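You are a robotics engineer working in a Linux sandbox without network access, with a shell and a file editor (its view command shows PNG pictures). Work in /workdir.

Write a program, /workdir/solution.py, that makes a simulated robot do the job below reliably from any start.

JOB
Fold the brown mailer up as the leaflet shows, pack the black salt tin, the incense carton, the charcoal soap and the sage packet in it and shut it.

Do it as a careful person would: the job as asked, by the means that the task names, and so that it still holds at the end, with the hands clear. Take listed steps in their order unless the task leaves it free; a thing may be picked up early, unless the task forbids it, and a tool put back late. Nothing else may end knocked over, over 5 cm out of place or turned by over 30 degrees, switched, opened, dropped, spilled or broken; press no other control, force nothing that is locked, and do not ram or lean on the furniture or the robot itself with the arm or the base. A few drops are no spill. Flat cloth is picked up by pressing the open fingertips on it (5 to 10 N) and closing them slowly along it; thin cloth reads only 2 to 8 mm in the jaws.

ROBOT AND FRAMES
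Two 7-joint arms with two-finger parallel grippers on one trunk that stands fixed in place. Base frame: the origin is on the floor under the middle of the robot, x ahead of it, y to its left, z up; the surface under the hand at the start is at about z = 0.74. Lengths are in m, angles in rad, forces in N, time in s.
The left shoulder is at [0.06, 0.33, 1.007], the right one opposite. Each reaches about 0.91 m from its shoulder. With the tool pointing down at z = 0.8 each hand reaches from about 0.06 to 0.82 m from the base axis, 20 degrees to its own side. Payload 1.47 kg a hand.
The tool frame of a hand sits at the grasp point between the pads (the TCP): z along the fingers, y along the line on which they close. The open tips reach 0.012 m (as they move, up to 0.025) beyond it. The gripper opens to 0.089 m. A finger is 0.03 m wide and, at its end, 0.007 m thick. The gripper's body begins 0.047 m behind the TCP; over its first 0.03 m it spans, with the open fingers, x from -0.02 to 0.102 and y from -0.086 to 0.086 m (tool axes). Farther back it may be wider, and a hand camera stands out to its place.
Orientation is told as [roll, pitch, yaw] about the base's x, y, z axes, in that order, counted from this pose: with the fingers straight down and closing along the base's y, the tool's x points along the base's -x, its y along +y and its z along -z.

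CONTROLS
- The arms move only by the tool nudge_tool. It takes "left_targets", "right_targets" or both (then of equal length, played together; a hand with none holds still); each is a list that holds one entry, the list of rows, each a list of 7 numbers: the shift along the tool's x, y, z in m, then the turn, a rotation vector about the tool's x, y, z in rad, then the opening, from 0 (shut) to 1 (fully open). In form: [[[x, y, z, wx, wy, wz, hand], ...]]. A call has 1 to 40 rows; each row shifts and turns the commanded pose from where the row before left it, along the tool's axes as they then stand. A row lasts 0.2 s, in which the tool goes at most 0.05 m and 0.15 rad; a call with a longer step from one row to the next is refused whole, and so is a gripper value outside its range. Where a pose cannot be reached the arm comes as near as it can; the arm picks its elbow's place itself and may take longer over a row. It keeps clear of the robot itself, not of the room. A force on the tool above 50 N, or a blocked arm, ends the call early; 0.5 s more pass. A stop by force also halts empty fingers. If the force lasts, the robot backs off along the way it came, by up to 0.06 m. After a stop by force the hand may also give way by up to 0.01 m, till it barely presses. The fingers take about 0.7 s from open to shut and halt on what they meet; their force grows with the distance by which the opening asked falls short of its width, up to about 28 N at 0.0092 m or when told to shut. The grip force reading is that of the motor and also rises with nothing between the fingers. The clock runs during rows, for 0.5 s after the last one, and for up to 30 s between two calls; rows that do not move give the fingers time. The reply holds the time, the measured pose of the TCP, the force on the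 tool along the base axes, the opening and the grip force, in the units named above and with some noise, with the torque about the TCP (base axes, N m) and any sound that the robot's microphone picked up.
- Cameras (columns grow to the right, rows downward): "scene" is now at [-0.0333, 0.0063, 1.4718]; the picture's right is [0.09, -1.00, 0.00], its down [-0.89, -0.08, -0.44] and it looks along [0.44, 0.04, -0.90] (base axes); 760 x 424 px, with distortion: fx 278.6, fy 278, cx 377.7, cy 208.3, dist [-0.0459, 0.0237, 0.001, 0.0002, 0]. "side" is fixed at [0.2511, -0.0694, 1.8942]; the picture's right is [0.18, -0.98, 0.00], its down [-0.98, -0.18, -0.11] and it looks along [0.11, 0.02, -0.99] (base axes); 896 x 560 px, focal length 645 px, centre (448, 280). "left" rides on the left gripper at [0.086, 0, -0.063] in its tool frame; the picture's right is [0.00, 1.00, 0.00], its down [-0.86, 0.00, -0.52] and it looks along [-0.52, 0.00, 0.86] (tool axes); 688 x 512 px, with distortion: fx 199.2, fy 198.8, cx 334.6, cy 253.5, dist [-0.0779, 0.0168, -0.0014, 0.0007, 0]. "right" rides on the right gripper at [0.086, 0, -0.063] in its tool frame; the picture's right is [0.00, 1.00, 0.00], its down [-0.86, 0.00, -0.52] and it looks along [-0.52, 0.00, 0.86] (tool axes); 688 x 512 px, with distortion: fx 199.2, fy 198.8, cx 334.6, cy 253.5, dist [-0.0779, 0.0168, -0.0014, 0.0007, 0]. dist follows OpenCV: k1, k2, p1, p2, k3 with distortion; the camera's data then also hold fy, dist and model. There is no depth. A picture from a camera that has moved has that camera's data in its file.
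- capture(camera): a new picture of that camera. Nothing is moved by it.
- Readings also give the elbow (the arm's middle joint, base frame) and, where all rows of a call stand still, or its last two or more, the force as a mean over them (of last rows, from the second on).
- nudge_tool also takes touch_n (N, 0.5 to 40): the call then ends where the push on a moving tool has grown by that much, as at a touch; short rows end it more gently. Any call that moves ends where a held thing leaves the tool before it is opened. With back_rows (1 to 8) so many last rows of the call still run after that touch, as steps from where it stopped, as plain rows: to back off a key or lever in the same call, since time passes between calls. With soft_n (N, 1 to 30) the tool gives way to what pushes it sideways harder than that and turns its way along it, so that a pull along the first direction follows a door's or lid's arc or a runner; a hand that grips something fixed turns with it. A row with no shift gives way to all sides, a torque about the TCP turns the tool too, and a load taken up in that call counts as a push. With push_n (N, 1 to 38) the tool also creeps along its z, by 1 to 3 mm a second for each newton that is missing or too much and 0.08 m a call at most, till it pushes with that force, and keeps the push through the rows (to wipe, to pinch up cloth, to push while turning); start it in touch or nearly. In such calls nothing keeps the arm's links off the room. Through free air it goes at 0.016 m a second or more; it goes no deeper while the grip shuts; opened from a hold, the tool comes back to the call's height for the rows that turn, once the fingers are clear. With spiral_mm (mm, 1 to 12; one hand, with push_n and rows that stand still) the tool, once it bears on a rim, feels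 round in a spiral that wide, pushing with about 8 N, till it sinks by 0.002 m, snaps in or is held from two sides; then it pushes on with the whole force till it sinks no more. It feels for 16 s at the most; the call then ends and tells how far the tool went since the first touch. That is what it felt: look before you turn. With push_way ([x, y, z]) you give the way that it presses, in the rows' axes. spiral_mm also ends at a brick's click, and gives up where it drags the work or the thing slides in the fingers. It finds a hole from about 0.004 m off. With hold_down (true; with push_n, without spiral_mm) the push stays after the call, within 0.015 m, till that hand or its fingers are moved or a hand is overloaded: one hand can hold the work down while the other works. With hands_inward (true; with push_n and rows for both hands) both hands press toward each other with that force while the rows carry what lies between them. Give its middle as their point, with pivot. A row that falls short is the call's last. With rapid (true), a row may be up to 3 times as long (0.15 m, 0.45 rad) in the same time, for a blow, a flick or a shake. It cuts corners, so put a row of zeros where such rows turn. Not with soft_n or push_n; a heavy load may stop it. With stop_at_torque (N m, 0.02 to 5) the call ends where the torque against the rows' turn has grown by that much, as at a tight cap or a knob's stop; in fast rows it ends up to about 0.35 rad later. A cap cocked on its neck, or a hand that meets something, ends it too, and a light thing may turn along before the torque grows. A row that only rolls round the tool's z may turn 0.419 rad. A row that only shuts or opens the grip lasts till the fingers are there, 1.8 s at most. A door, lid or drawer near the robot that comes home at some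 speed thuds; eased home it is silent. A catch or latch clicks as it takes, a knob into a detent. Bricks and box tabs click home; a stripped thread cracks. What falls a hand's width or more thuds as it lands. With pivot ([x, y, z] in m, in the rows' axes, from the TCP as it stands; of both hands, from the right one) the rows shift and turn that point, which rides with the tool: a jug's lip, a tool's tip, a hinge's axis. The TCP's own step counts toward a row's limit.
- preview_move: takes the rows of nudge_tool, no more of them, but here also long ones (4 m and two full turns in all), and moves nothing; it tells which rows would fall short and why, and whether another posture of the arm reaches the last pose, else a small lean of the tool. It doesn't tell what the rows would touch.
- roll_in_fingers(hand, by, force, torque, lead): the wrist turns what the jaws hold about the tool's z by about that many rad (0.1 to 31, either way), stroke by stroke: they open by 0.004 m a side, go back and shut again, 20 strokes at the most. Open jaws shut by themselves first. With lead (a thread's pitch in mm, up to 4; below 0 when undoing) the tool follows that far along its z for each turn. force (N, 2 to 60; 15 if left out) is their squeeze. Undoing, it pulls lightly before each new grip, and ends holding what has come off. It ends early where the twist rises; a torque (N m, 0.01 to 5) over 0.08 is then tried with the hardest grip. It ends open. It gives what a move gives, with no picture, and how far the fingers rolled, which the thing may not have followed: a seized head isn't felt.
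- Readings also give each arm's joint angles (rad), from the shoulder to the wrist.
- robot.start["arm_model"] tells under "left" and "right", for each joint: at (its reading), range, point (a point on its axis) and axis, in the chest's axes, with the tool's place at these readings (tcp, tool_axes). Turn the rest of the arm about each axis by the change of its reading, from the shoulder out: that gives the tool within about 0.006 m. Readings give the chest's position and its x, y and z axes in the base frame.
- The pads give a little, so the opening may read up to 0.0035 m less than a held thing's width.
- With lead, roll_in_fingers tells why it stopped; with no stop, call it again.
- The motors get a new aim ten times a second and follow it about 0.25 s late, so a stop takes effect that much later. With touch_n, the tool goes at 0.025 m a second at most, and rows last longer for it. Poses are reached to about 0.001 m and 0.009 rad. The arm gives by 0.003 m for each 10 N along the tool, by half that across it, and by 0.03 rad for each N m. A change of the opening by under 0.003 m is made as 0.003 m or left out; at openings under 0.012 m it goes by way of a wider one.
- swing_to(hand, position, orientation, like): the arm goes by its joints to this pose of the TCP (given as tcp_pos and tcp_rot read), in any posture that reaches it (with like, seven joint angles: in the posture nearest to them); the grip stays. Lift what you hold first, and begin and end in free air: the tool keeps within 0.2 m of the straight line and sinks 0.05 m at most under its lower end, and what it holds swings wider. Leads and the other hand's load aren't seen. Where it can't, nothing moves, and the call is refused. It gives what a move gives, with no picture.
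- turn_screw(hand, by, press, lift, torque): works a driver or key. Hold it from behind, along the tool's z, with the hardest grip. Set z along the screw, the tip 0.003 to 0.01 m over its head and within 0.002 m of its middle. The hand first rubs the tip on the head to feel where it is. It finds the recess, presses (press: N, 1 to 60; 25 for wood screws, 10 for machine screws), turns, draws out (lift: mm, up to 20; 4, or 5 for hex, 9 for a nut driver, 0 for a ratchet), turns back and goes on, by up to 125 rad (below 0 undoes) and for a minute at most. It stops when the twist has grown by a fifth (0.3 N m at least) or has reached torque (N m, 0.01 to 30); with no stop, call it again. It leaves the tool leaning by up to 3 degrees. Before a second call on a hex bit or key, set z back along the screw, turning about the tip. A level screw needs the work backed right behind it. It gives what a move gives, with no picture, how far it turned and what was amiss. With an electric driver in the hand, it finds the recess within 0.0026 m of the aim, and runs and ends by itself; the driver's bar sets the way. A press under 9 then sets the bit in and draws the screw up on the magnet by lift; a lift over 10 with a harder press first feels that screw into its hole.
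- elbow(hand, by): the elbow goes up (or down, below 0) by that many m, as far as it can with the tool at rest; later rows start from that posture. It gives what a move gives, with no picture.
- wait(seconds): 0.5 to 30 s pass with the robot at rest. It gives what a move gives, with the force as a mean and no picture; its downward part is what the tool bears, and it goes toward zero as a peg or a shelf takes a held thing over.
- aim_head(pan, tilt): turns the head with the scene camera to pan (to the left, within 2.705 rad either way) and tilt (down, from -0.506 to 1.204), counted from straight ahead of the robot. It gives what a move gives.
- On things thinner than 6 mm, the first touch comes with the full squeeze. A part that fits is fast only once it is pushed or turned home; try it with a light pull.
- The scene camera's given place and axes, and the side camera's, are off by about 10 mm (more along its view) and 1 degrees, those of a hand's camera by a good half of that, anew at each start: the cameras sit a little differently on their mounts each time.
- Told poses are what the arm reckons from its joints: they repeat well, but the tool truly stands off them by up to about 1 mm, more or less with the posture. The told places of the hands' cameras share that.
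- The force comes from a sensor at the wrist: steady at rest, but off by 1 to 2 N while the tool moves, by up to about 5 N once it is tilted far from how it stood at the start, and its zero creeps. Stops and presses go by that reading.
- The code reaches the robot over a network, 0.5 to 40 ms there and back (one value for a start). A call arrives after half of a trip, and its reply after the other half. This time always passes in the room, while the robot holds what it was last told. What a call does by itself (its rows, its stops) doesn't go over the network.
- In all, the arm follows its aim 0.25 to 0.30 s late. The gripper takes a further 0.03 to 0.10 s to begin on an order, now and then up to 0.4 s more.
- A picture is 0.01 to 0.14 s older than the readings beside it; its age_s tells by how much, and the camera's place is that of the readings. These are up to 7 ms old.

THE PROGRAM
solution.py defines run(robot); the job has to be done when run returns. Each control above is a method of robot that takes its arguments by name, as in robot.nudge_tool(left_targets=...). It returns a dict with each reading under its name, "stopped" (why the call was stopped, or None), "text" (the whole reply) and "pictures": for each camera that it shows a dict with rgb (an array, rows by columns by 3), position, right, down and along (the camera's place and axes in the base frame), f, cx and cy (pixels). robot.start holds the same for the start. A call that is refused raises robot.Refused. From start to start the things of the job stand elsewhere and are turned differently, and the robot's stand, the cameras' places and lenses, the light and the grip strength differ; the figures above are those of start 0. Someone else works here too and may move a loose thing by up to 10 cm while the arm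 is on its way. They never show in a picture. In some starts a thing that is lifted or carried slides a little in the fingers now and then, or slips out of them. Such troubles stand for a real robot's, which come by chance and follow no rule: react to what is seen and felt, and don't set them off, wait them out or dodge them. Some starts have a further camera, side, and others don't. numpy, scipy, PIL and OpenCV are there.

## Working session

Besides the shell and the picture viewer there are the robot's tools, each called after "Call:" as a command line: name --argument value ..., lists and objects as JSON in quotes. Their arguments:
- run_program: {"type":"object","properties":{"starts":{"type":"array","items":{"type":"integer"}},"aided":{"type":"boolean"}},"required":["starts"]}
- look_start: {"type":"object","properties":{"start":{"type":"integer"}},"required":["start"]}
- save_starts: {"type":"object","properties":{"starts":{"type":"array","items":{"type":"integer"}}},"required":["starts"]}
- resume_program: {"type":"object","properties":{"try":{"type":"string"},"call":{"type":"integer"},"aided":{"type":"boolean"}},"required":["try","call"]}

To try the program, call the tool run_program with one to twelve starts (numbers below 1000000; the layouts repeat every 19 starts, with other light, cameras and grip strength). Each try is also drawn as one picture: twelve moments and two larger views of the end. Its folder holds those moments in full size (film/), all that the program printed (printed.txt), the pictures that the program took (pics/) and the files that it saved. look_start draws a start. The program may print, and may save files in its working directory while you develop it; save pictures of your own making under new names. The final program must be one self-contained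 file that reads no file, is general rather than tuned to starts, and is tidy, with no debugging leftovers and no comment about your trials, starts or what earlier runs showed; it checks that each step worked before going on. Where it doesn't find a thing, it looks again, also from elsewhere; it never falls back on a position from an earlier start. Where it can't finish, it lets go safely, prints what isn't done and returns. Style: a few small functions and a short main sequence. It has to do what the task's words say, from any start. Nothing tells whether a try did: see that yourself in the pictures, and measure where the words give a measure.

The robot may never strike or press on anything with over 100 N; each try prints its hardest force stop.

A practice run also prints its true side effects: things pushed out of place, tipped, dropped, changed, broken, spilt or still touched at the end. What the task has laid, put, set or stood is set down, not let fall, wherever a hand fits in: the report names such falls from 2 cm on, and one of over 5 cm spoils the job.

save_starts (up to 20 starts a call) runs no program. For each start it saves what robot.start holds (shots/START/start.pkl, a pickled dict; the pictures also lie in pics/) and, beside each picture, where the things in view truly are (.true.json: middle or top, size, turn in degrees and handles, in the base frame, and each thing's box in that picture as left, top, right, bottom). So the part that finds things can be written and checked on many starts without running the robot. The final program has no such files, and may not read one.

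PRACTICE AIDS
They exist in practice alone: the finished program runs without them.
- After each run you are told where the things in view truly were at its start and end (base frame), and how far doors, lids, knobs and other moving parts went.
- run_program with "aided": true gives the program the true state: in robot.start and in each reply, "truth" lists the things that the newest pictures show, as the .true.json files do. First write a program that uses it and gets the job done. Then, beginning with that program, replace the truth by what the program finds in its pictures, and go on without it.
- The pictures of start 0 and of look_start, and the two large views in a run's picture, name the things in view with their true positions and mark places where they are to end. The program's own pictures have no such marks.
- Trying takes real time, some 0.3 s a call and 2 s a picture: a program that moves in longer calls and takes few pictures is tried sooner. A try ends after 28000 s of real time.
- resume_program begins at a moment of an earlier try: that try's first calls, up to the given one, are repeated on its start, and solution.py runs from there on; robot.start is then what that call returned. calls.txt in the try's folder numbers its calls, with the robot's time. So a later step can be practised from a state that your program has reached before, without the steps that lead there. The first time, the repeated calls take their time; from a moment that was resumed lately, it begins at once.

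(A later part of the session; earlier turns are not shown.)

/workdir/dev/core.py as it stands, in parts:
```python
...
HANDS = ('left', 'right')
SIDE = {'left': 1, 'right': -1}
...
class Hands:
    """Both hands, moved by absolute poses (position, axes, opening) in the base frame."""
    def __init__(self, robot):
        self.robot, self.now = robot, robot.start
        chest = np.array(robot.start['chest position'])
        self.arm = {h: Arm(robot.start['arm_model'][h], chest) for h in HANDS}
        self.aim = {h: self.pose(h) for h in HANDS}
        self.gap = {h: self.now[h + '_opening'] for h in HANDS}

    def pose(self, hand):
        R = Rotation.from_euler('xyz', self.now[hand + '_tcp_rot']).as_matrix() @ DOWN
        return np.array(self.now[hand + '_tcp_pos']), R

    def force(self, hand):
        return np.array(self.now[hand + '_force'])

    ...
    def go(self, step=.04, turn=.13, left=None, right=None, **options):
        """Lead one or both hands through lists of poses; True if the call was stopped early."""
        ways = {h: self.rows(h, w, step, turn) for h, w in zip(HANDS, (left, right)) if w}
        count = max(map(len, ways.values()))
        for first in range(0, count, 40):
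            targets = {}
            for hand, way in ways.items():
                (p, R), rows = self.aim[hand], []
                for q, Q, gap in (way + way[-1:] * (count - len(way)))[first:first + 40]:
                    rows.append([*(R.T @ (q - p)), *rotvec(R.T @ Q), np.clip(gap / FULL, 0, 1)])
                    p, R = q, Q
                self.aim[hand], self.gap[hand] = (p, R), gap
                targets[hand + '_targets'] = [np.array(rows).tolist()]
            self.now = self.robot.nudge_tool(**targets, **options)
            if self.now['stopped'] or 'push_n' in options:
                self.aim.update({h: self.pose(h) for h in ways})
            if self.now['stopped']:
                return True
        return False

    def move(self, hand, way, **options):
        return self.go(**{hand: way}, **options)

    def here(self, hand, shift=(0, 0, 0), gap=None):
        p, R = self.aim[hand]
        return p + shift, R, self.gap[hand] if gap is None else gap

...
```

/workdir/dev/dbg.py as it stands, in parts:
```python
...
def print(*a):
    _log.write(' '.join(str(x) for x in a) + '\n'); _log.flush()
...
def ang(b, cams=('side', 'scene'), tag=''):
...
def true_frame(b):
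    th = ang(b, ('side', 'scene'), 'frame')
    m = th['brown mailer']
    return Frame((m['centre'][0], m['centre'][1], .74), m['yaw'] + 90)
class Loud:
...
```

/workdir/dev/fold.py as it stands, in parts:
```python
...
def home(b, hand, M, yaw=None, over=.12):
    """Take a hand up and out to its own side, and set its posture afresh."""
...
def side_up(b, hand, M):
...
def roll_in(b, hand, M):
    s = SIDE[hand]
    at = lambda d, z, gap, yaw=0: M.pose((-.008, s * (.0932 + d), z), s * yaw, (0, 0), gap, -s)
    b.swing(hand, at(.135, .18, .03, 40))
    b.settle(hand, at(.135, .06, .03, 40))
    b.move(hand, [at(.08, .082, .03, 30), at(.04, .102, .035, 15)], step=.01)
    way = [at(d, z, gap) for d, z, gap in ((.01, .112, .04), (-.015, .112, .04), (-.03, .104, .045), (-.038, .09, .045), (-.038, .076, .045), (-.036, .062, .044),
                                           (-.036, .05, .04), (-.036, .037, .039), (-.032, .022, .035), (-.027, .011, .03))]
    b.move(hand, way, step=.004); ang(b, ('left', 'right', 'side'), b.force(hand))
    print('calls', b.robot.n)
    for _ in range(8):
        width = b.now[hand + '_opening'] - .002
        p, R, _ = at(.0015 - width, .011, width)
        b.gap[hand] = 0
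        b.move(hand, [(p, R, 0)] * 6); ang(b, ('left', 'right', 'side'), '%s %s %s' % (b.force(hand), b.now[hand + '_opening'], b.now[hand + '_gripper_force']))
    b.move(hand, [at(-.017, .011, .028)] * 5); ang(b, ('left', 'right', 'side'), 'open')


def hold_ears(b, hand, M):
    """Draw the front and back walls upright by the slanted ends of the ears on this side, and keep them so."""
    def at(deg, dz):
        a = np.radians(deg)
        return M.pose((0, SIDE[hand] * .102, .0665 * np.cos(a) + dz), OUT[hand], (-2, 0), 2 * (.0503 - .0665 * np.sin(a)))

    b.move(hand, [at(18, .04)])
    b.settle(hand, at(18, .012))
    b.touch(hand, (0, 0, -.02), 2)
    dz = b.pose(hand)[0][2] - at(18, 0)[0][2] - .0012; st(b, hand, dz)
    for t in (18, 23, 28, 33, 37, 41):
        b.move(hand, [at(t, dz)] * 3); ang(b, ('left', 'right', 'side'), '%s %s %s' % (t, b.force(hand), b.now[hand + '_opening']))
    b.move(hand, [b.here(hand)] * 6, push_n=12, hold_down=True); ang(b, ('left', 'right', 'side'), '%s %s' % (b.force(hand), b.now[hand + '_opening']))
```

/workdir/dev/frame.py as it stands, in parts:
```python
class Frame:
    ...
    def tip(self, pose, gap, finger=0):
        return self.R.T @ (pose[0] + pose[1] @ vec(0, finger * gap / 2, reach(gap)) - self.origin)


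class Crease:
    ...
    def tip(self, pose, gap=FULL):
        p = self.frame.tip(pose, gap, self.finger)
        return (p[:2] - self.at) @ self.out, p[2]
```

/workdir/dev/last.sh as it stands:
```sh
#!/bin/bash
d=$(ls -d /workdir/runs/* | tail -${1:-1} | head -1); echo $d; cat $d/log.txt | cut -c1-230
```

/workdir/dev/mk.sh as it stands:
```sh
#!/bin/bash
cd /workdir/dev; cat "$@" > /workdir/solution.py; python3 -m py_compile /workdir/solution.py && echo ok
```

View /workdir/runs/033_start9/film.png

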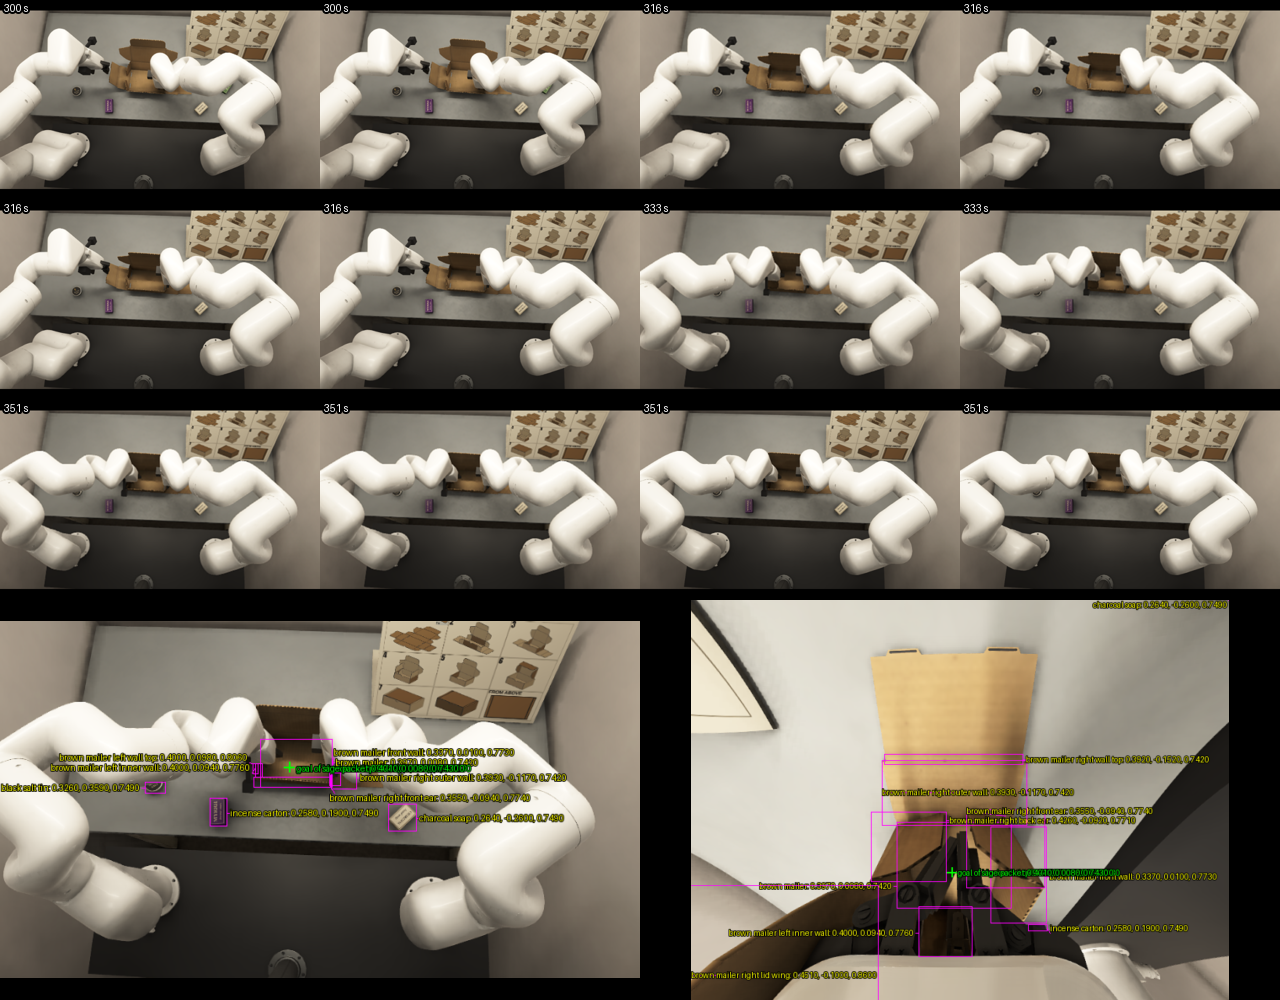

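```bash
cd /workdir; dev/last.sh | grep -v '^load' | tail -20; ls runs/033_start9/pics | tail -8; cat runs/033_start9/calls.txt | tail -52 | cut -c1-150; nproc; free -g
```

```text
/workdir/runs/033_start9
frame M [0.396, 0.007, 0.741] -92.0 0 bw=88.1 fw=83.4 liw=14.1 l=1.6 rbe=72.8 rfe=71.4 rlw=-1 rwt=-0.3
[-0.2 -1.1  1.2] M [0.396, 0.007, 0.741] -92.0 0 bw=91.1 fw=87.7 lbe=89.5 lfe=89.4 liw=61.5 low=89.1 lwt=98.2 rbe=73 rfe=71.4 rlw=-3.3 rwt=-0.3
calls 11
[-1.1  8.8  4.8] 0.0092 24.0 M [0.397, 0.003, 0.741] -92.0 0 bw=90.6 fw=89.4 lbe=89.8 lfe=89.8 liw=109.5 low=90.3 lwt=70.6 rbe=74.4 rfe=72.7 rlw=-2.6 rwt=-0.3
[ 0.6 -2.5  1.8] 0.0092 23.9 M [0.397, 0.007, 0.741] -92.0 0 bw=91.1 fw=89.4 lbe=89.6 lfe=89.6 liw=109.1 low=90 lwt=71 rbe=71.2 rfe=60.8 rlw=-2.8 rwt=-0.3
[ 0.9 -2.6  1.8] 0.0092 23.8 M [0.397, 0.007, 0.742] -92.0 0 bw=91.1 fw=88.9 lbe=89.5 lfe=89.5 liw=109 low=90 lwt=71.1 rbe=71.1 rfe=60.3 rlw=-2.8 rwt=-0.3
[ 0.8 -2.6  1.4] 0.0092 24.1 M [0.397, 0.007, 0.742] -92.0 0 bw=91.1 fw=88.9 lbe=89.5 lfe=89.5 liw=109 low=90 lwt=71.1 rbe=69.4 rfe=58.3 rlw=-2.7 rwt=-0.3
[ 0.1 -2.4  2.2] 0.0092 24.0 M [0.397, 0.008, 0.741] -92.0 0 bw=91.1 fw=88.9 lbe=89.5 lfe=89.5 liw=108.9 low=90 lwt=71.2 rbe=69.6 rfe=58.2 rlw=-2.9 rwt=-0.3
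[ 0.5 -2.4  1.5] 0.0092 24.1 M [0.397, 0.008, 0.742] -92.0 0 bw=91.1 fw=88.9 lbe=89.5 lfe=89.5 liw=108.8 low=89.9 lwt=71.3 rbe=69.6 rfe=58.2 rlw=-2.9 rwt=-0.3
[ 0.5 -2.2  0.6] 0.0092 24.1 M [0.397, 0.008, 0.742] -92.0 0 bw=91.1 fw=88.9 lbe=89.5 lfe=89.5 liw=108.7 low=89.9 lwt=71.4 rbe=69.6 rfe=58.2 rlw=-2.9 rwt=-0.3
[ 0.8 -2.3  1.2] 0.0092 23.9 M [0.397, 0.008, 0.741] -92.0 0 bw=91.1 fw=88.9 lbe=89.5 lfe=89.5 liw=108.6 low=89.9 lwt=71.5 rbe=69.6 rfe=58.2 rlw=-2.9 rwt=-0.3
open M [0.397, 0.008, 0.742] -92.0 0 bw=91.1 fw=83.1 lbe=89.5 lfe=89.5 liw=107.1 low=89.9 lwt=71.9 rbe=69.5 rfe=58.2 rlw=-2.9 rwt=-0.3
calls 47
349_side.json
349_side.png
352_left.json
352_left.png
353_right.json
353_right.png
354_side.json
354_side.png
264 313.8 s capture
265 315.6 s nudge_tool
266 315.6 s capture
267 315.6 s capture
268 315.6 s capture
269 315.7 s capture
270 315.7 s capture
271 319.0 s swing_to
272 320.2 s nudge_tool
273 320.9 s nudge_tool
274 324.2 s nudge_tool
275 333.0 s nudge_tool
276 334.7 s nudge_tool
277 334.7 s capture
278 334.7 s capture
279 334.8 s capture
280 336.7 s nudge_tool
281 336.7 s capture
282 336.8 s capture
283 336.8 s capture
284 338.5 s nudge_tool
285 338.6 s capture
286 338.6 s capture
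287 338.6 s capture
288 340.4 s nudge_tool
289 340.4 s capture
290 340.4 s capture
291 340.4 s capture
292 342.2 s nudge_tool
293 342.2 s capture
294 342.2 s capture
295 342.2 s capture
296 344.0 s nudge_tool
297 344.0 s capture
298 344.0 s capture
299 344.1 s capture
300 345.8 s nudge_tool
301 345.8 s capture
302 345.9 s capture
303 345.9 s capture
304 347.6 s nudge_tool
305 347.7 s capture
306 347.7 s capture
307 347.7 s capture
308 349.5 s nudge_tool
309 349.5 s capture
310 349.5 s capture
311 349.5 s capture
312 351.3 s nudge_tool
313 351.3 s capture
314 351.3 s capture
315 351.3 s capture
2
               total        used        free      shared  buff/cache   available
Mem:               3           0           3           0           0           3
Swap:              0           0           0
```

```bash
cd /workdir/dev; cat > e15.py <<'EOF'
def run(robot):
    b = Hands(Loud(robot)); M = true_frame(b); hand = 'left'; s = 1
    at = lambda d, z, gap, yaw=0: M.pose((-.008, s * (.0932 + d), z), s * yaw, (0, 0), gap, -s)
    for g in (.024, .018, .013, .009):
        b.move(hand, [at(.0015 - g, .011, g)] * 3); print(b.now['text'][-400:] if g > .01 else b.now['text']); ang(b, ('left', 'right', 'side'), '%s %s %s' % (b.force(hand), b.now[hand + '_opening'], b.now[hand + '_gripper_force']))
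    p, R, _ = at(.0015 - .0095, .011, .0095)
    b.move(hand, [(p, R, 0)] * 5); print(b.now['text']); print(b.now.keys()); ang(b, ('left', 'right', 'side'), '%s %s %s' % (b.force(hand), b.now[hand + '_opening'], b.now[hand + '_gripper_force']))
    for k in range(3):
        b.move(hand, [b.here(hand, (0, 0, -.002))] * 3); print(b.now['text'][-300:]); ang(b, ('left', 'right', 'side'), '%s %s %s' % (b.force(hand), b.now[hand + '_opening'], b.now[hand + '_gripper_force']))
    b.move(hand, [at(-.017, .011, .028)] * 5); ang(b, ('left', 'right', 'side'), 'open')
EOF
./mk.sh core.py dbg.py frame.py fold.py e15.py
```

```text
ok
```

Call:
resume_program --try "033_start9" --call 275 --aided true

```text
start 9: the program ran to its end; ended at 346 s after 38 calls; force stops 0; side effects: order box right back ear is still touched; order box left inner is still touched; order box right front ear is still touched; order box right dust is still touched; picture: runs/034_start9/film.png
truly, at the start (base frame, m): brown mailer middle [0.398, 0.009, 0.741], turned -92.0 degrees; black salt tin middle [0.326, 0.359, 0.749], turned -58.0 degrees; brown mailer inside top [0.402, 0.009, 0.743], turned -92.0 degrees; incense carton middle [0.258, 0.19, 0.749], turned 6.0 degrees; charcoal soap middle [0.264, -0.26, 0.749], turned 136.0 degrees; sage packet middle [0.381, -0.389, 0.749], turned 146.0 degrees; leaflet middle [0.625, -0.392, 0.873], turned -91.0 degrees; brown mailer left outer wall middle [0.402, 0.134, 0.741], turned to -0.0 degrees (shut 90.0, open 0.0); brown mailer left back ear middle [0.489, 0.121, 0.741], turned to 0.0 degrees (shut 90.0, open 0.0); brown mailer left wall top middle [0.404, 0.169, 0.741], turned to 0.0 degrees (shut 90.0, open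 0.0); brown mailer left inner wall middle [0.405, 0.203, 0.741], turned to 0.0 degrees (shut 90.0, open 0.0); brown mailer right lid wing middle [0.569, -0.103, 0.741], turned to 0.0 degrees (shut 90.0, open 0.0); brown mailer right back ear middle [0.48, -0.109, 0.741], turned to 0.0 degrees (shut 90.0, open 0.0); brown mailer left front ear middle [0.315, 0.127, 0.741], turned to -0.0 degrees (shut 90.0, open 0.0); brown mailer back wall middle [0.486, 0.006, 0.741], turned to -0.0 degrees (shut 90.0, open 0.0); brown mailer left lid wing middle [0.576, 0.108, 0.741], turned to 0.0 degrees (shut 90.0, open 0.0)
truly, at the end (base frame, m): brown mailer middle [0.396, 0.008, 0.742], turned -92.0 degrees; black salt tin middle [0.326, 0.359, 0.749], turned -58.0 degrees; brown mailer inside top [0.4, 0.007, 0.743], turned -92.0 degrees; incense carton middle [0.258, 0.19, 0.749], turned 6.0 degrees; charcoal soap middle [0.264, -0.26, 0.749], turned 136.0 degrees; sage packet middle [0.381, -0.389, 0.749], turned 146.0 degrees; brown mailer left outer wall middle [0.4, 0.101, 0.773], turned to 89.1 degrees (shut 90.0, open 0.0); brown mailer left inner wall middle [0.4, 0.089, 0.776], turned to 94.5 degrees (shut 90.0, open 0.0); brown mailer left front ear middle [0.368, 0.099, 0.773], turned to 89.4 degrees (shut 90.0, open 0.0); brown mailer left wall top middle [0.4, 0.098, 0.806], turned to 75.0 degrees (shut 90.0, open 0.0); brown mailer right back ear middle [0.425, -0.091, 0.771], turned to 72.7 degrees (shut 90.0, open 0.0); brown mailer right front ear middle [0.359, -0.089, 0.772], turned to 70.9 degrees (shut 90.0, open 0.0); brown mailer right outer wall middle [0.392, -0.117, 0.742], turned to 0.1 degrees (shut 90.0, open 0.0); brown mailer right lid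 wing middle [0.451, -0.1, 0.86], turned to -3.5 degrees (shut 90.0, open 0.0); brown mailer right wall top middle [0.39, -0.152, 0.742], turned to -0.3 degrees (shut 90.0, open 0.0); brown mailer front wall middle [0.339, 0.01, 0.773], turned to 88.2 degrees (shut 90.0, open 0.0)
truly, parts that move: brown mailer left outer wall turns from 90 (shut) to 0 (open) degrees: -0 at the start, -0 to 90.2 on the way, 89.1 at the end; brown mailer left back ear turns from 90 (shut) to 0 (open) degrees: 0 at the start, 0 to 89.7 on the way, 89.7 at the end; brown mailer left wall top turns from 90 (shut) to 0 (open) degrees: 0 at the start, 0 to 98.8 on the way, 75 at the end; brown mailer left inner wall turns from 90 (shut) to 0 (open) degrees: 0 at the start, 0 to 97.6 on the way, 94.5 at the end; brown mailer right lid wing turns from 90 (shut) to 0 (open) degrees: 0 at the start, -3.5 to 0 on the way, -3.5 at the end; brown mailer right back ear turns from 90 (shut) to 0 (open) degrees: 0 at the start, 0 to 73 on the way, 72.7 at the end; brown mailer left front ear turns from 90 (shut) to 0 (open) degrees: -0 at the start, -0 to 89.7 on the way, 89.4 at the end; brown mailer back wall turns from 90 (shut) to 0 (open) degrees: -0 at the start, -0 to 89.5 on the way, 89.5 at the end
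```

```bash
cd /workdir; dev/last.sh | grep -v '^load' | grep -v -E '^(right_|chest|head|left_joint|left_elbow|left_ft)'
```

```text
/workdir/runs/034_start9
frame M [0.396, 0.007, 0.741] -92.0 0 bw=91.1 fw=87.7 lbe=89.5 lfe=89.4 liw=41.1 low=88.6 lwt=97.3 rbe=73 rfe=71.4 rlw=-3.3 rwt=-0.3
.23]
left joints allow a turn about the tool's z of: [0.524, -6.283]
[ 0.4  0.8 10.1] 0.0267 8.4 M [0.396, 0.007, 0.741] -92.0 0 bw=91.1 fw=88.1 lbe=89.7 lfe=89.7 liw=60.5 low=90.2 lwt=98.8 rbe=72.9 rfe=71.1 rlw=-3.5 rwt=-0.3
02]
left joints allow a turn about the tool's z of: [0.524, -6.283]
[-1.3 -1.1 10.6] 0.0237 20.4 M [0.396, 0.007, 0.741] -92.0 0 bw=91.1 fw=88.1 lfe=89.4 liw=71.8 low=89.1 lwt=91.6 rbe=72.9 rfe=71.1 rlw=-3.5 rwt=-0.3
ght_still pressing with: 12
left joints allow a turn about the tool's z of: [0.524, -5.76]
[-1.7 -2.8  9.5] 0.0216 19.7 M [0.396, 0.007, 0.741] -92.0 0 bw=91.1 fw=88.2 lfe=89.4 liw=80.9 low=89 lwt=85.2 rbe=72.9 rfe=71.1 rlw=-3.5 rwt=-0.3
time: 339.4
left_tcp_pos: [0.3926, 0.0936, 0.7816]
left_tcp_rot: [-0.014, -0.006, -0.04]
left_force: [-1.3, -4.0, 9.1]
left_mean force: [-1.34, -4.46, 8.96]
left_opening: 0.0183
left_gripper_force: 18.4
left joints allow a turn about the tool's z of: [0.524, -5.76]
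[-1.3 -4.   9.1] 0.0183 18.4 M [0.396, 0.007, 0.741] -92.0 0 bw=91.1 fw=88.2 lfe=89.4 liw=91.1 low=89.1 lwt=78.4 rbe=72.9 rfe=71 rlw=-3.5 rwt=-0.3
time: 341.0
left_tcp_pos: [0.3926, 0.0941, 0.7816]
left_tcp_rot: [-0.011, -0.007, -0.04]
left_force: [-1.3, -3.3, 9.5]
left_mean force: [-1.39, -3.59, 9.25]
left_opening: 0.0176
left_gripper_force: 15.6
left joints allow a turn about the tool's z of: [0.524, -5.76]
dict_keys(['stopped', 'text', 'time', 'left_tcp_pos', 'left_tcp_rot', 'left_force', 'left_mean force', 'left_ft_torque', 'left_opening', 'left_gripper_force', 'left_joint angles', 'left_elbow', 'right_tcp_pos', 'right_tcp_rot', 'r
[-1.3 -3.3  9.5] 0.0176 15.6 M [0.396, 0.007, 0.741] -92.0 0 bw=91.1 fw=88.2 lfe=89.4 liw=94.5 low=89.2 lwt=76.2 rbe=72.9 rfe=71 rlw=-3.5 rwt=-0.3
_force: 0.1
left joints allow a turn about the tool's z of: [0.524, -6.283]
[-3.6 -1.4 14.1] 0.0172 16.0 M [0.396, 0.007, 0.741] -92.0 0 bw=91.1 fw=88.2 lfe=89.4 liw=95.6 low=89.2 lwt=75.5 rbe=72.8 rfe=71 rlw=-3.5 rwt=-0.3
orce: 0.1
left joints allow a turn about the tool's z of: [0.524, -6.283]
[-5.  -0.2 18.6] 0.0168 14.5 M [0.396, 0.007, 0.741] -92.0 0 bw=91.1 fw=88.1 lfe=89.5 liw=96.6 low=89.3 lwt=74.9 rbe=72.8 rfe=71 rlw=-3.5 rwt=-0.3
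force: 0.0
left joints allow a turn about the tool's z of: [0.524, -6.283]
[-3.3 -0.1 18.7] 0.0168 14.6 M [0.396, 0.007, 0.741] -92.0 0 bw=91.1 fw=88.1 lfe=89.5 liw=97.6 low=89.3 lwt=74.3 rbe=72.8 rfe=71 rlw=-3.5 rwt=-0.3
open M [0.396, 0.008, 0.742] -92.0 0 bw=91.1 fw=88.2 lfe=89.4 liw=94.5 low=89.1 lwt=75 rbe=72.7 rfe=70.9 rlw=-3.5 rwt=-0.3
```

```bash
cd /workdir/dev; cat > e15.py <<'EOF'
def run(robot):
    b = Hands(Loud(robot)); M = true_frame(b); hand = 'left'; s = 1
    at = lambda d, z, gap, yaw=0: M.pose((-.008, s * (.0932 + d), z), s * yaw, (0, 0), gap, -s)
    def show():
        print({k: v for k, v in b.now.items() if not k.startswith(('left', 'right', 'text', 'chest', 'head', 'truth', 'pictures'))}, [l for l in b.now['text'].split('\n') if not l.startswith(('left', 'right', 'chest', 'head', 'time'))])
        ang(b, ('left', 'right', 'side'), '%s %s %s %s' % (M.tip(b.pose(hand), b.now[hand + '_opening'], -s), b.force(hand), b.now[hand + '_opening'], b.now[hand + '_gripper_force']))
    show()
    for g in (.024, .018, .013, .009):
        b.move(hand, [at(.0015 - g, .011, g)] * 3); show()
    p, R, _ = at(.0015 - .0095, .011, .0095)
    b.move(hand, [(p, R, 0)] * 5); show()
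    for k in range(3):
        b.move(hand, [b.here(hand, (0, 0, -.002))] * 3); show()
    b.move(hand, [at(-.017, .011, .028)] * 5); show()
EOF
./mk.sh core.py dbg.py frame.py fold.py e15.py
```

```text
ok
```

Call:
resume_program --try "033_start9" --call 276 --aided true

```text
start 9: the program ran to its end; ended at 348 s after 41 calls; force stops 0; side effects: order box right back ear is still touched; order box right front ear is still touched; order box right dust is still touched; picture: runs/035_start9/film.png
truly, at the start (base frame, m): brown mailer middle [0.398, 0.009, 0.741], turned -92.0 degrees; black salt tin middle [0.326, 0.359, 0.749], turned -58.0 degrees; brown mailer inside top [0.402, 0.009, 0.743], turned -92.0 degrees; incense carton middle [0.258, 0.19, 0.749], turned 6.0 degrees; charcoal soap middle [0.264, -0.26, 0.749], turned 136.0 degrees; sage packet middle [0.381, -0.389, 0.749], turned 146.0 degrees; leaflet middle [0.625, -0.392, 0.873], turned -91.0 degrees; brown mailer left outer wall middle [0.402, 0.134, 0.741], turned to -0.0 degrees (shut 90.0, open 0.0); brown mailer left back ear middle [0.489, 0.121, 0.741], turned to 0.0 degrees (shut 90.0, open 0.0); brown mailer left wall top middle [0.404, 0.169, 0.741], turned to 0.0 degrees (shut 90.0, open 0.0); brown mailer left inner wall middle [0.405, 0.203, 0.741], turned to 0.0 degrees (shut 90.0, open 0.0); brown mailer right lid wing middle [0.569, -0.103, 0.741], turned to 0.0 degrees (shut 90.0, open 0.0); brown mailer right back ear middle [0.48, -0.109, 0.741], turned to 0.0 degrees (shut 90.0, open 0.0); brown mailer left front ear middle [0.315, 0.127, 0.741], turned to -0.0 degrees (shut 90.0, open 0.0); brown mailer back wall middle [0.486, 0.006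, 0.741], turned to -0.0 degrees (shut 90.0, open 0.0); brown mailer left lid wing middle [0.576, 0.108, 0.741], turned to 0.0 degrees (shut 90.0, open 0.0)
truly, at the end (base frame, m): brown mailer middle [0.396, 0.008, 0.742], turned -92.0 degrees; black salt tin middle [0.326, 0.359, 0.749], turned -58.0 degrees; brown mailer inside top [0.4, 0.007, 0.743], turned -92.0 degrees; incense carton middle [0.258, 0.19, 0.749], turned 6.0 degrees; charcoal soap middle [0.264, -0.26, 0.749], turned 136.0 degrees; sage packet middle [0.381, -0.389, 0.749], turned 146.0 degrees; brown mailer left inner wall middle [0.399, 0.094, 0.775], turned to 98.7 degrees (shut 90.0, open 0.0); brown mailer left outer wall middle [0.4, 0.101, 0.773], turned to 89.6 degrees (shut 90.0, open 0.0); brown mailer left front ear middle [0.367, 0.099, 0.773], turned to 89.5 degrees (shut 90.0, open 0.0); brown mailer left wall top middle [0.399, 0.098, 0.805], turned to 80.6 degrees (shut 90.0, open 0.0); brown mailer right back ear middle [0.425, -0.091, 0.771], turned to 72.7 degrees (shut 90.0, open 0.0); brown mailer right front ear middle [0.359, -0.089, 0.773], turned to 70.9 degrees (shut 90.0, open 0.0); brown mailer right outer wall middle [0.392, -0.117, 0.742], turned to 0.2 degrees (shut 90.0, open 0.0); brown mailer right lid wing middle [0.451, -0.1, 0.86], turned to -3.3 degrees (shut 90.0, open 0.0); brown mailer right wall top middle [0.39, -0.152, 0.742], turned to -0.3 degrees (shut 90.0, open 0.0); brown mailer front wall middle [0.339, 0.01, 0.773], turned to 87.8 degrees (shut 90.0, open 0.0)
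truly, parts that move: brown mailer left outer wall turns from 90 (shut) to 0 (open) degrees: -0 at the start, -0 to 90.2 on the way, 89.6 at the end; brown mailer left back ear turns from 90 (shut) to 0 (open) degrees: 0 at the start, 0 to 89.5 on the way, 89.5 at the end; brown mailer left wall top turns from 90 (shut) to 0 (open) degrees: 0 at the start, 0 to 98.2 on the way, 80.6 at the end; brown mailer left inner wall turns from 90 (shut) to 0 (open) degrees: 0 at the start, 0 to 102.8 on the way, 98.7 at the end; brown mailer right lid wing turns from 90 (shut) to 0 (open) degrees: 0 at the start, -3.3 to 0 on the way, -3.3 at the end; brown mailer right back ear turns from 90 (shut) to 0 (open) degrees: 0 at the start, 0 to 73 on the way, 72.7 at the end; brown mailer left front ear turns from 90 (shut) to 0 (open) degrees: -0 at the start, -0 to 89.7 on the way, 89.5 at the end; brown mailer back wall turns from 90 (shut) to 0 (open) degrees: -0 at the start, -0 to -0 on the way, -0 at the end
```

```bash
cd /workdir; dev/last.sh | grep -v '^load'
```

```text
/workdir/runs/035_start9
frame M [0.396, 0.007, 0.741] -92.0 0 bw=91.1 fw=87.7 lbe=89.5 lfe=89.4 liw=61.5 low=89.1 lwt=98.2 rbe=73 rfe=71.4 rlw=-3.3 rwt=-0.3
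{'stopped': None, 'time': 334.7, 'arm_model': {'left': {'at': [0.85975, -0.16074, -0.35186, 2.03785, -0.05794, 1.25611, -2.61154], 'range': [[-3.05433, 3.05433], [-2.02458, 2.05949], [-3.05433, 3.05433], [-0.05236, 3.15905], [-3.0
[-0.007   0.0668  0.0111] [-0.2 -1.1  1.2] 0.0308 0.6 M [0.396, 0.007, 0.741] -92.0 0 bw=91.1 fw=87.8 lbe=89.5 lfe=89.4 liw=61.5 low=89.1 lwt=98.2 rbe=73 rfe=71.4 rlw=-3.3 rwt=-0.3
{'stopped': None, 'time': 336.0} []
[-0.0074  0.0686  0.0112] [ 0.1 -2.   1.4] 0.0272 9.5 M [0.396, 0.008, 0.742] -92.0 0 bw=91.1 fw=87.9 lfe=89.4 liw=64.4 low=89.1 lwt=97 rbe=72.9 rfe=71.3 rlw=-3.3 rwt=-0.3
{'stopped': None, 'time': 337.7} []
[-0.0075  0.0749  0.0123] [-0.4  0.1  3. ] 0.0209 7.9 M [0.396, 0.008, 0.741] -92.0 0 bw=91.1 fw=87.9 lfe=89.4 liw=87.1 low=89 lwt=80.9 rbe=72.9 rfe=71.3 rlw=-3.3 rwt=-0.3
{'stopped': None, 'time': 339.5} []
[-0.0078  0.0805  0.0125] [-1.3  0.1  5.2] 0.0148 4.7 M [0.396, 0.008, 0.741] -92.0 0 bw=91.1 fw=87.9 lfe=89.5 liw=102.8 low=89.5 lwt=71.3 rbe=72.9 rfe=71.2 rlw=-3.3 rwt=-0.3
  #18 nudge: stopped in row 3 (left hand): the held thing left the tool; the commanded pose is now the measured one
{'stopped': 'stopped in row 3 (left hand): the held thing left the tool; the commanded pose is now the measured one', 'time': 340.7, 'stopped in row 3 (left hand)': 'the held thing left the tool; the commanded pose is now the meas
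[-0.0083  0.0854  0.0103] [0.6 2.  0.3] 0.0099 2.0 M [0.396, 0.008, 0.742] -92.0 0 bw=91.1 fw=87.8 lfe=89.5 liw=100 low=89.7 lwt=79.8 rbe=72.9 rfe=71.1 rlw=-3.3 rwt=-0.3
  #22 nudge: heard: click, click
{'stopped': None, 'time': 342.3, 'heard': 'click, click'} ['heard: click, click']
[-0.0086  0.086   0.0105] [0.6 0.9 0.3] 0.0092 21.9 M [0.396, 0.008, 0.742] -92.0 0 bw=91.1 fw=87.8 lfe=89.5 liw=99.9 low=90 lwt=80.5 rbe=72.8 rfe=71 rlw=-3.3 rwt=-0.3
{'stopped': None, 'time': 343.5} []
[-0.0083  0.086   0.0101] [-1.1  3.4  2.2] 0.0092 22.0 M [0.396, 0.008, 0.741] -92.0 0 bw=91.1 fw=87.8 lfe=89.6 liw=99.9 low=90 lwt=80.5 rbe=72.8 rfe=71 rlw=-3.3 rwt=-0.3
{'stopped': None, 'time': 344.7} []
[-0.0083  0.086   0.01  ] [-2.5  4.4  8.3] 0.0092 21.4 M [0.396, 0.008, 0.741] -92.0 0 bw=91.1 fw=87.8 lfe=89.6 liw=99.9 low=90.1 lwt=80.5 rbe=72.8 rfe=71 rlw=-3.3 rwt=-0.3
{'stopped': None, 'time': 345.9} []
[-0.0083  0.0859  0.0099] [-4.2  5.6 12.9] 0.0092 21.4 M [0.396, 0.007, 0.741] -92.0 0 bw=91.1 fw=87.8 lfe=89.7 liw=99.9 low=90.2 lwt=80.5 rbe=72.8 rfe=71 rlw=-3.3 rwt=-0.3
{'stopped': None, 'time': 347.6} []
[-0.0082  0.0761  0.0109] [ 0.1  0.2 -0.3] 0.0284 0.1 M [0.396, 0.008, 0.742] -92.0 0 bw=91.1 fw=87.8 lfe=89.5 liw=98.7 low=89.6 lwt=80.6 rbe=72.7 rfe=70.9 rlw=-3.3 rwt=-0.3
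```

```bash
cd /workdir/dev
python3 - <<'EOF'
s=open('core.py').read()
s=s.replace("self.gap = {h: self.now[h + '_opening'] for h in HANDS}\n","self.gap = {h: self.now[h + '_opening'] for h in HANDS}\n        self.clicks = 0\n")
s=s.replace("            if self.now['stopped'] or 'push_n' in options:","            self.clicks += str(self.now.get('heard')).count('click')\n            if self.now['stopped'] or 'push_n' in options:")
open('core.py','w').write(s)
s=open('fold.py').read()
a=s.index("    print('calls', b.robot.n)\n    for _ in range(8):"); e=s.index("def hold_ears")
s=s[:a]+'''    print('calls', b.robot.n)
    lock(b, hand, M)


def lock(b, hand, M):
    s = SIDE[hand]
    at = lambda d, z, gap, yaw=0: M.pose((-.008, s * (.0932 + d), z), s * yaw, (0, 0), gap, -s)
    b.clicks = 0
    b.move(hand, [at(.0015 - g, .011, g) for g in np.arange(.026, .009, -.002)]); ang(b, ('left', 'right', 'side'), '%s %s %s' % (b.force(hand), b.now[hand + '_opening'], b.now[hand + '_gripper_force']))
    p, R, _ = at(-.008, .011, .0095)
    b.gap[hand] = 0
    b.move(hand, [(p, R, 0)] * 4); ang(b, ('left', 'right', 'side'), '%s %s %s' % (b.force(hand), b.now[hand + '_opening'], b.now[hand + '_gripper_force']))
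    b.move(hand, [b.here(hand)] * 10, push_n=20, hold_down=True); ang(b, ('left', 'right', 'side'), '%s %s %s %s' % (M.tip(b.pose(hand), .009), b.force(hand), b.now[hand + '_opening'], b.now[hand + '_gripper_force']))


'''+s[e:]
open('fold.py','w').write(s)
EOF
cat > e16.py <<'EOF'
def run(robot):
    b = Hands(Loud(robot)); M = true_frame(b)
    lock(b, 'left', M)
    home(b, 'right', M); M = true_frame(b)
    print('calls', b.robot.n)
    side_up(b, 'right', M)
    print('calls', b.robot.n)
    roll_in(b, 'right', true_frame(b))
    print('calls', b.robot.n)
EOF
./mk.sh core.py dbg.py frame.py fold.py e16.py
```

```text
ok
```

Call:
resume_program --try "033_start9" --call 276 --aided true

```text
start 9: the program ran to its end; ended at 420 s after 79 calls; force stops 0; side effects: order box right front ear is still touched; order box left side is still touched; order box left inner is still touched; picture: runs/036_start9/film.png
truly, at the start (base frame, m): brown mailer middle [0.398, 0.009, 0.741], turned -92.0 degrees; black salt tin middle [0.326, 0.359, 0.749], turned -58.0 degrees; brown mailer inside top [0.402, 0.009, 0.743], turned -92.0 degrees; incense carton middle [0.258, 0.19, 0.749], turned 6.0 degrees; charcoal soap middle [0.264, -0.26, 0.749], turned 136.0 degrees; sage packet middle [0.381, -0.389, 0.749], turned 146.0 degrees; leaflet middle [0.625, -0.392, 0.873], turned -91.0 degrees; brown mailer left outer wall middle [0.402, 0.134, 0.741], turned to -0.0 degrees (shut 90.0, open 0.0); brown mailer left back ear middle [0.489, 0.121, 0.741], turned to 0.0 degrees (shut 90.0, open 0.0); brown mailer left wall top middle [0.404, 0.169, 0.741], turned to 0.0 degrees (shut 90.0, open 0.0); brown mailer left inner wall middle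 [0.405, 0.203, 0.741], turned to 0.0 degrees (shut 90.0, open 0.0); brown mailer right lid wing middle [0.569, -0.103, 0.741], turned to 0.0 degrees (shut 90.0, open 0.0); brown mailer right back ear middle [0.48, -0.109, 0.741], turned to 0.0 degrees (shut 90.0, open 0.0); brown mailer left front ear middle [0.315, 0.127, 0.741], turned to -0.0 degrees (shut 90.0, open 0.0); brown mailer back wall middle [0.486, 0.006, 0.741], turned to -0.0 degrees (shut 90.0, open 0.0); brown mailer left lid wing middle [0.576, 0.108, 0.741], turned to 0.0 degrees (shut 90.0, open 0.0)
truly, at the end (base frame, m): brown mailer middle [0.398, 0.006, 0.741], turned -92.0 degrees; black salt tin middle [0.326, 0.359, 0.749], turned -58.0 degrees; brown mailer inside top [0.402, 0.006, 0.743], turned -92.0 degrees; incense carton middle [0.258, 0.19, 0.749], turned 6.0 degrees; charcoal soap middle [0.264, -0.26, 0.749], turned 136.0 degrees; sage packet middle [0.381, -0.389, 0.749], turned 146.0 degrees; brown mailer left outer wall middle [0.401, 0.099, 0.773], turned to 90.0 degrees (shut 90.0, open 0.0); brown mailer left inner wall middle [0.401, 0.092, 0.774], turned to 98.7 degrees (shut 90.0, open 0.0); brown mailer right front ear middle [0.364, -0.083, 0.771], turned to 90.8 degrees (shut 90.0, open 0.0); brown mailer left front ear middle [0.37, 0.097, 0.771], turned to 89.6 degrees (shut 90.0, open 0.0); brown mailer left wall top middle [0.401, 0.095, 0.805], turned to 81.7 degrees (shut 90.0, open 0.0); brown mailer left back ear middle [0.433, 0.095, 0.772], turned to 89.6 degrees (shut 90.0, open 0.0); brown mailer right back ear middle [0.428, -0.093, 0.772], turned to 71.0 degrees (shut 90.0, open 0.0); brown mailer right outer wall middle [0.394, -0.119, 0.742],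 turned to 0.0 degrees (shut 90.0, open 0.0); brown mailer right wall top middle [0.392, -0.154, 0.743], turned to 25.7 degrees (shut 90.0, open 0.0); brown mailer right inner wall middle [0.392, -0.181, 0.764], turned to 12.4 degrees (shut 90.0, open 0.0)
truly, parts that move: brown mailer left outer wall turns from 90 (shut) to 0 (open) degrees: -0 at the start, -0 to 90.4 on the way, 90 at the end; brown mailer left back ear turns from 90 (shut) to 0 (open) degrees: 0 at the start, 0 to 89.6 on the way, 89.6 at the end; brown mailer left wall top turns from 90 (shut) to 0 (open) degrees: 0 at the start, 0 to 98.2 on the way, 81.7 at the end; brown mailer left inner wall turns from 90 (shut) to 0 (open) degrees: 0 at the start, 0 to 109.1 on the way, 98.7 at the end; brown mailer right lid wing turns from 90 (shut) to 0 (open) degrees: 0 at the start, -3.4 to 0 on the way, -1.5 at the end; brown mailer right back ear turns from 90 (shut) to 0 (open) degrees: 0 at the start, 0 to 73 on the way, 71 at the end; brown mailer left front ear turns from 90 (shut) to 0 (open) degrees: -0 at the start, -0 to 89.9 on the way, 89.6 at the end; brown mailer back wall turns from 90 (shut) to 0 (open) degrees: -0 at the start, -0 to 90.2 on the way, 88.8 at the end
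```

```bash
cd /workdir; dev/last.sh | grep -v '^load'
```

```text
/workdir/runs/036_start9
frame M [0.396, 0.007, 0.741] -92.0 0 bw=91.1 fw=87.7 lbe=89.5 lfe=89.4 liw=61.5 low=89.1 lwt=98.2 rbe=73 rfe=71.4 rlw=-3.3 rwt=-0.3
[0.3 0.5 2.7] 0.0108 6.8 M [0.396, 0.007, 0.741] -92.0 0 bw=91.1 fw=87.8 lbe=89.5 lfe=89.5 liw=109.1 low=89.9 lwt=69.3 rbe=73 rfe=71.4 rlw=-3.4 row=0.3 rwt=-0.3
[0.1 1.6 2.9] 0.0092 13.1 M [0.396, 0.007, 0.741] -92.0 0 bw=91.1 fw=87.9 lfe=89.6 liw=108.1 low=90 lwt=72.1 rbe=72.9 rfe=71.2 rlw=-3.3 row=0.3 rwt=-0.3
  #11 nudge: heard: click, click
[-0.007   0.0905  0.0094] [-4.8  6.3 19.8] 0.0092 23.2 M [0.396, 0.007, 0.741] -92.0 0 bw=91.1 fw=87.9 lfe=89.7 liw=100.6 low=90.1 lwt=79.8 rbe=72.9 rfe=71.2 rlw=-3.3 row=0.3 rwt=-0.3
  SHORT right [ 0.3921 -0.0941  0.8534] [-2.1 -0.4 -6.7] [0.332, -0.047, 0.295, 2.459, -0.016, 0.7, 2.239] None
frame M [0.397, 0.007, 0.741] -92.0 0 bw=90.1 fw=87.8 lfe=89.6 liw=100.5 llw=-0.4 low=90 lwt=79.9 rbe=71.8 rfe=68.6
calls 20
t 6.1 N 7.1 F [-0.3 -7.1  0.1] M [0.397, 0.007, 0.741] -92.0 0 bw=90.1 fw=87.8 lfe=89.6 liw=100.5 llw=-0.4 low=90.1 lwt=79.9 riw=2.3 rwt=2.3
t 12.2 N 5.4 F [-0.8 -5.4  0.4] M [0.397, 0.007, 0.741] -92.0 0 bw=90.1 fw=87.8 lfe=89.6 liw=100.5 llw=-0.4 low=90 lwt=79.9 riw=5.4 row=0.4 rwt=5.5
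t 18.3 N 5.8 F [-0.4 -5.9  0.7] M [0.397, 0.007, 0.741] -92.0 0 fw=87.8 lfe=89.6 liw=100.5 llw=-0.4 low=90 lwt=79.9 rfe=68.6 riw=8.3 row=0.6 rwt=8.4
t 24.4 N 6.8 F [-0.8 -6.8  1.5] M [0.397, 0.007, 0.741] -92.0 0 fw=87.9 lfe=89.6 liw=100.4 llw=-0.4 low=90 lwt=79.9 rfe=68.6 riw=12 rwt=12
t 30.6 N 6.1 F [-0.8 -6.1  1.6] M [0.397, 0.007, 0.741] -92.0 0 fw=87.9 lfe=89.6 liw=100.4 llw=-0.4 low=90 lwt=79.9 rfe=68.6 riw=14.6 row=0.8 rwt=14.6
t 36.7 N 5.1 F [-0.7 -4.8  2. ] M [0.397, 0.007, 0.741] -92.0 0 fw=87.9 lfe=89.6 liw=100.4 llw=-0.4 low=90 lwt=79.9 rfe=68.6 riw=18.4 rwt=18.7
t 42.8 N 5.9 F [-1.2 -5.3  2.9] M [0.397, 0.007, 0.741] -92.0 0 fw=87.9 lfe=89.6 liw=100.4 llw=-0.4 low=90 lwt=79.9 rfe=68.6 riw=21.7 rwt=21.7
t 48.9 N 5.1 F [-1.4 -4.7  2.6] M [0.397, 0.007, 0.741] -92.0 0 fw=87.9 lfe=89.6 liw=100.4 llw=-0.4 low=90 lwt=79.9 rfe=68.6 riw=25.6 rwt=23.8
t 55.0 N 8.4 F [-3.  -5.9  6. ] M [0.397, 0.007, 0.741] -92.0 0 bw=90 fw=87.9 lfe=89.6 liw=100.4 low=90 lwt=80 rbe=71.8 rfe=68.6 riw=32.9 rwt=23.8
free M [0.397, 0.007, 0.741] -92.0 0 bw=90.1 fw=87.9 lfe=89.6 liw=100.4 llw=-0.4 low=90 lwt=80 riw=13 rwt=8.9
 r [ 0.3782 -0.2093  0.7913] err [ 0.7 -0.7 -0.7] F [0.1, 0.0, 0.4] op 0.0405 ely -0.3202 j7 0.155
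[ 0.  -5.2  4. ] M [0.398, 0.006, 0.744] -92.0 1 bw=88.8 fw=87.9 lfe=89.9 liw=99.7 llw=-0.4 low=90.4 lwt=80.7 l=1.9 rfe=68.9 rlw=-1.5
free M [0.398, 0.006, 0.742] -92.0 0 bw=88.8 fw=87.9 lfe=89.6 liw=99.5 llw=-0.4 low=90 lwt=80.9 l=2.7 riw=12.5 rlw=-1.5
calls 56
frame M [0.398, 0.006, 0.742] -92.0 0 bw=88.8 fw=87.9 lfe=89.6 liw=99.5 llw=-0.4 low=90 lwt=80.9 l=2.7 riw=12.5 rlw=-1.5
[-0.3 -0.3  0.2] M [0.398, 0.006, 0.742] -92.0 0 bw=88.8 fw=91.2 lbe=89.6 lfe=89.6 liw=98.8 low=90 lwt=81.6 rbe=71.1 rfe=84.3 rwt=25.7
calls 67
[-0.3 -0.5  0.4] 0.0104 0.0 M [0.398, 0.006, 0.742] -92.0 0 bw=88.9 fw=91.1 lbe=89.6 lfe=89.6 liw=98.8 low=90 lwt=81.6 rbe=71 rfe=85.5 riw=12.4 rwt=25.7
[0.2 0.4 0.3] 0.0032 20.8 M [0.398, 0.006, 0.742] -92.0 0 bw=88.9 fw=91.1 lbe=89.6 lfe=89.6 liw=98.8 low=90 lwt=81.6 rbe=71 rfe=89.9 riw=12.4 rwt=25.7
[-0.0081 -0.0894  0.0106] [-4.7 -4.6 20.2] 0.0032 20.9 M [0.398, 0.006, 0.741] -92.0 0 bw=88.9 fw=91.1 lbe=89.6 lfe=89.6 liw=98.7 low=90 lwt=81.7 rbe=71 rfe=90.8 riw=12.4 rwt=25.7
calls 79
```

```bash
cd /workdir; ls runs/036_start9/pics | grep png | tr '\n' ' '; cat > dev/mont.py <<'EOF'
import sys, cv2, numpy as np, glob
# mont.py out cols scale file...
out, cols, sc = sys.argv[1], int(sys.argv[2]), float(sys.argv[3])
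ims = []
for f in sys.argv[4:]:
    crop = None
    if '@' in f: f, c = f.split('@'); crop = list(map(int, c.split(',')))
    im = cv2.imread(f)
    if crop: im = im[crop[1]:crop[3], crop[0]:crop[2]]
    im = cv2.resize(im, None, fx=sc, fy=sc, interpolation=cv2.INTER_AREA if sc < 1 else cv2.INTER_CUBIC)
    cv2.putText(im, f.split('/')[-1][:-4], (4, 14), 0, .45, (0, 255, 255), 1); ims.append(im)
H, W = max(i.shape[0] for i in ims), max(i.shape[1] for i in ims)
ims = [np.pad(i, ((0, H - i.shape[0]), (0, W - i.shape[1]), (0, 0))) for i in ims]
ims += [np.zeros_like(ims[0])] * (-len(ims) % cols)
cv2.imwrite(out, np.vstack([np.hstack(ims[i:i + cols]) for i in range(0, len(ims), cols)]))
EOF
grep -n "row\|rwt" runs/036_start9/printed.txt | head -3
```

```text
317_side.png 318_scene.png 320_left.png 321_right.png 322_side.png 324_left.png 325_right.png 326_side.png 328_left.png 329_right.png 330_side.png 335_side.png 336_scene.png 345_right.png 347_right.png 349_right.png 351_right.png 353_right.png 355_right.png 358_right.png 360_right.png 362_right.png 364_right.png 369_right.png 370_side.png 373_right.png 374_side.png 375_side.png 376_scene.png 383_left.png 384_right.png 385_side.png 388_left.png 389_right.png 390_side.png 392_left.png 393_right.png 394_side.png 396_left.png 397_right.png 398_side.png 
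```

```bash
cd /workdir; p=runs/036_start9/pics; python3 dev/mont.py tmp/m.png 2 0.9 $p/364_right.png $p/369_right.png $p/373_right.png $p/376_scene.png
```

```text
(no output)
```

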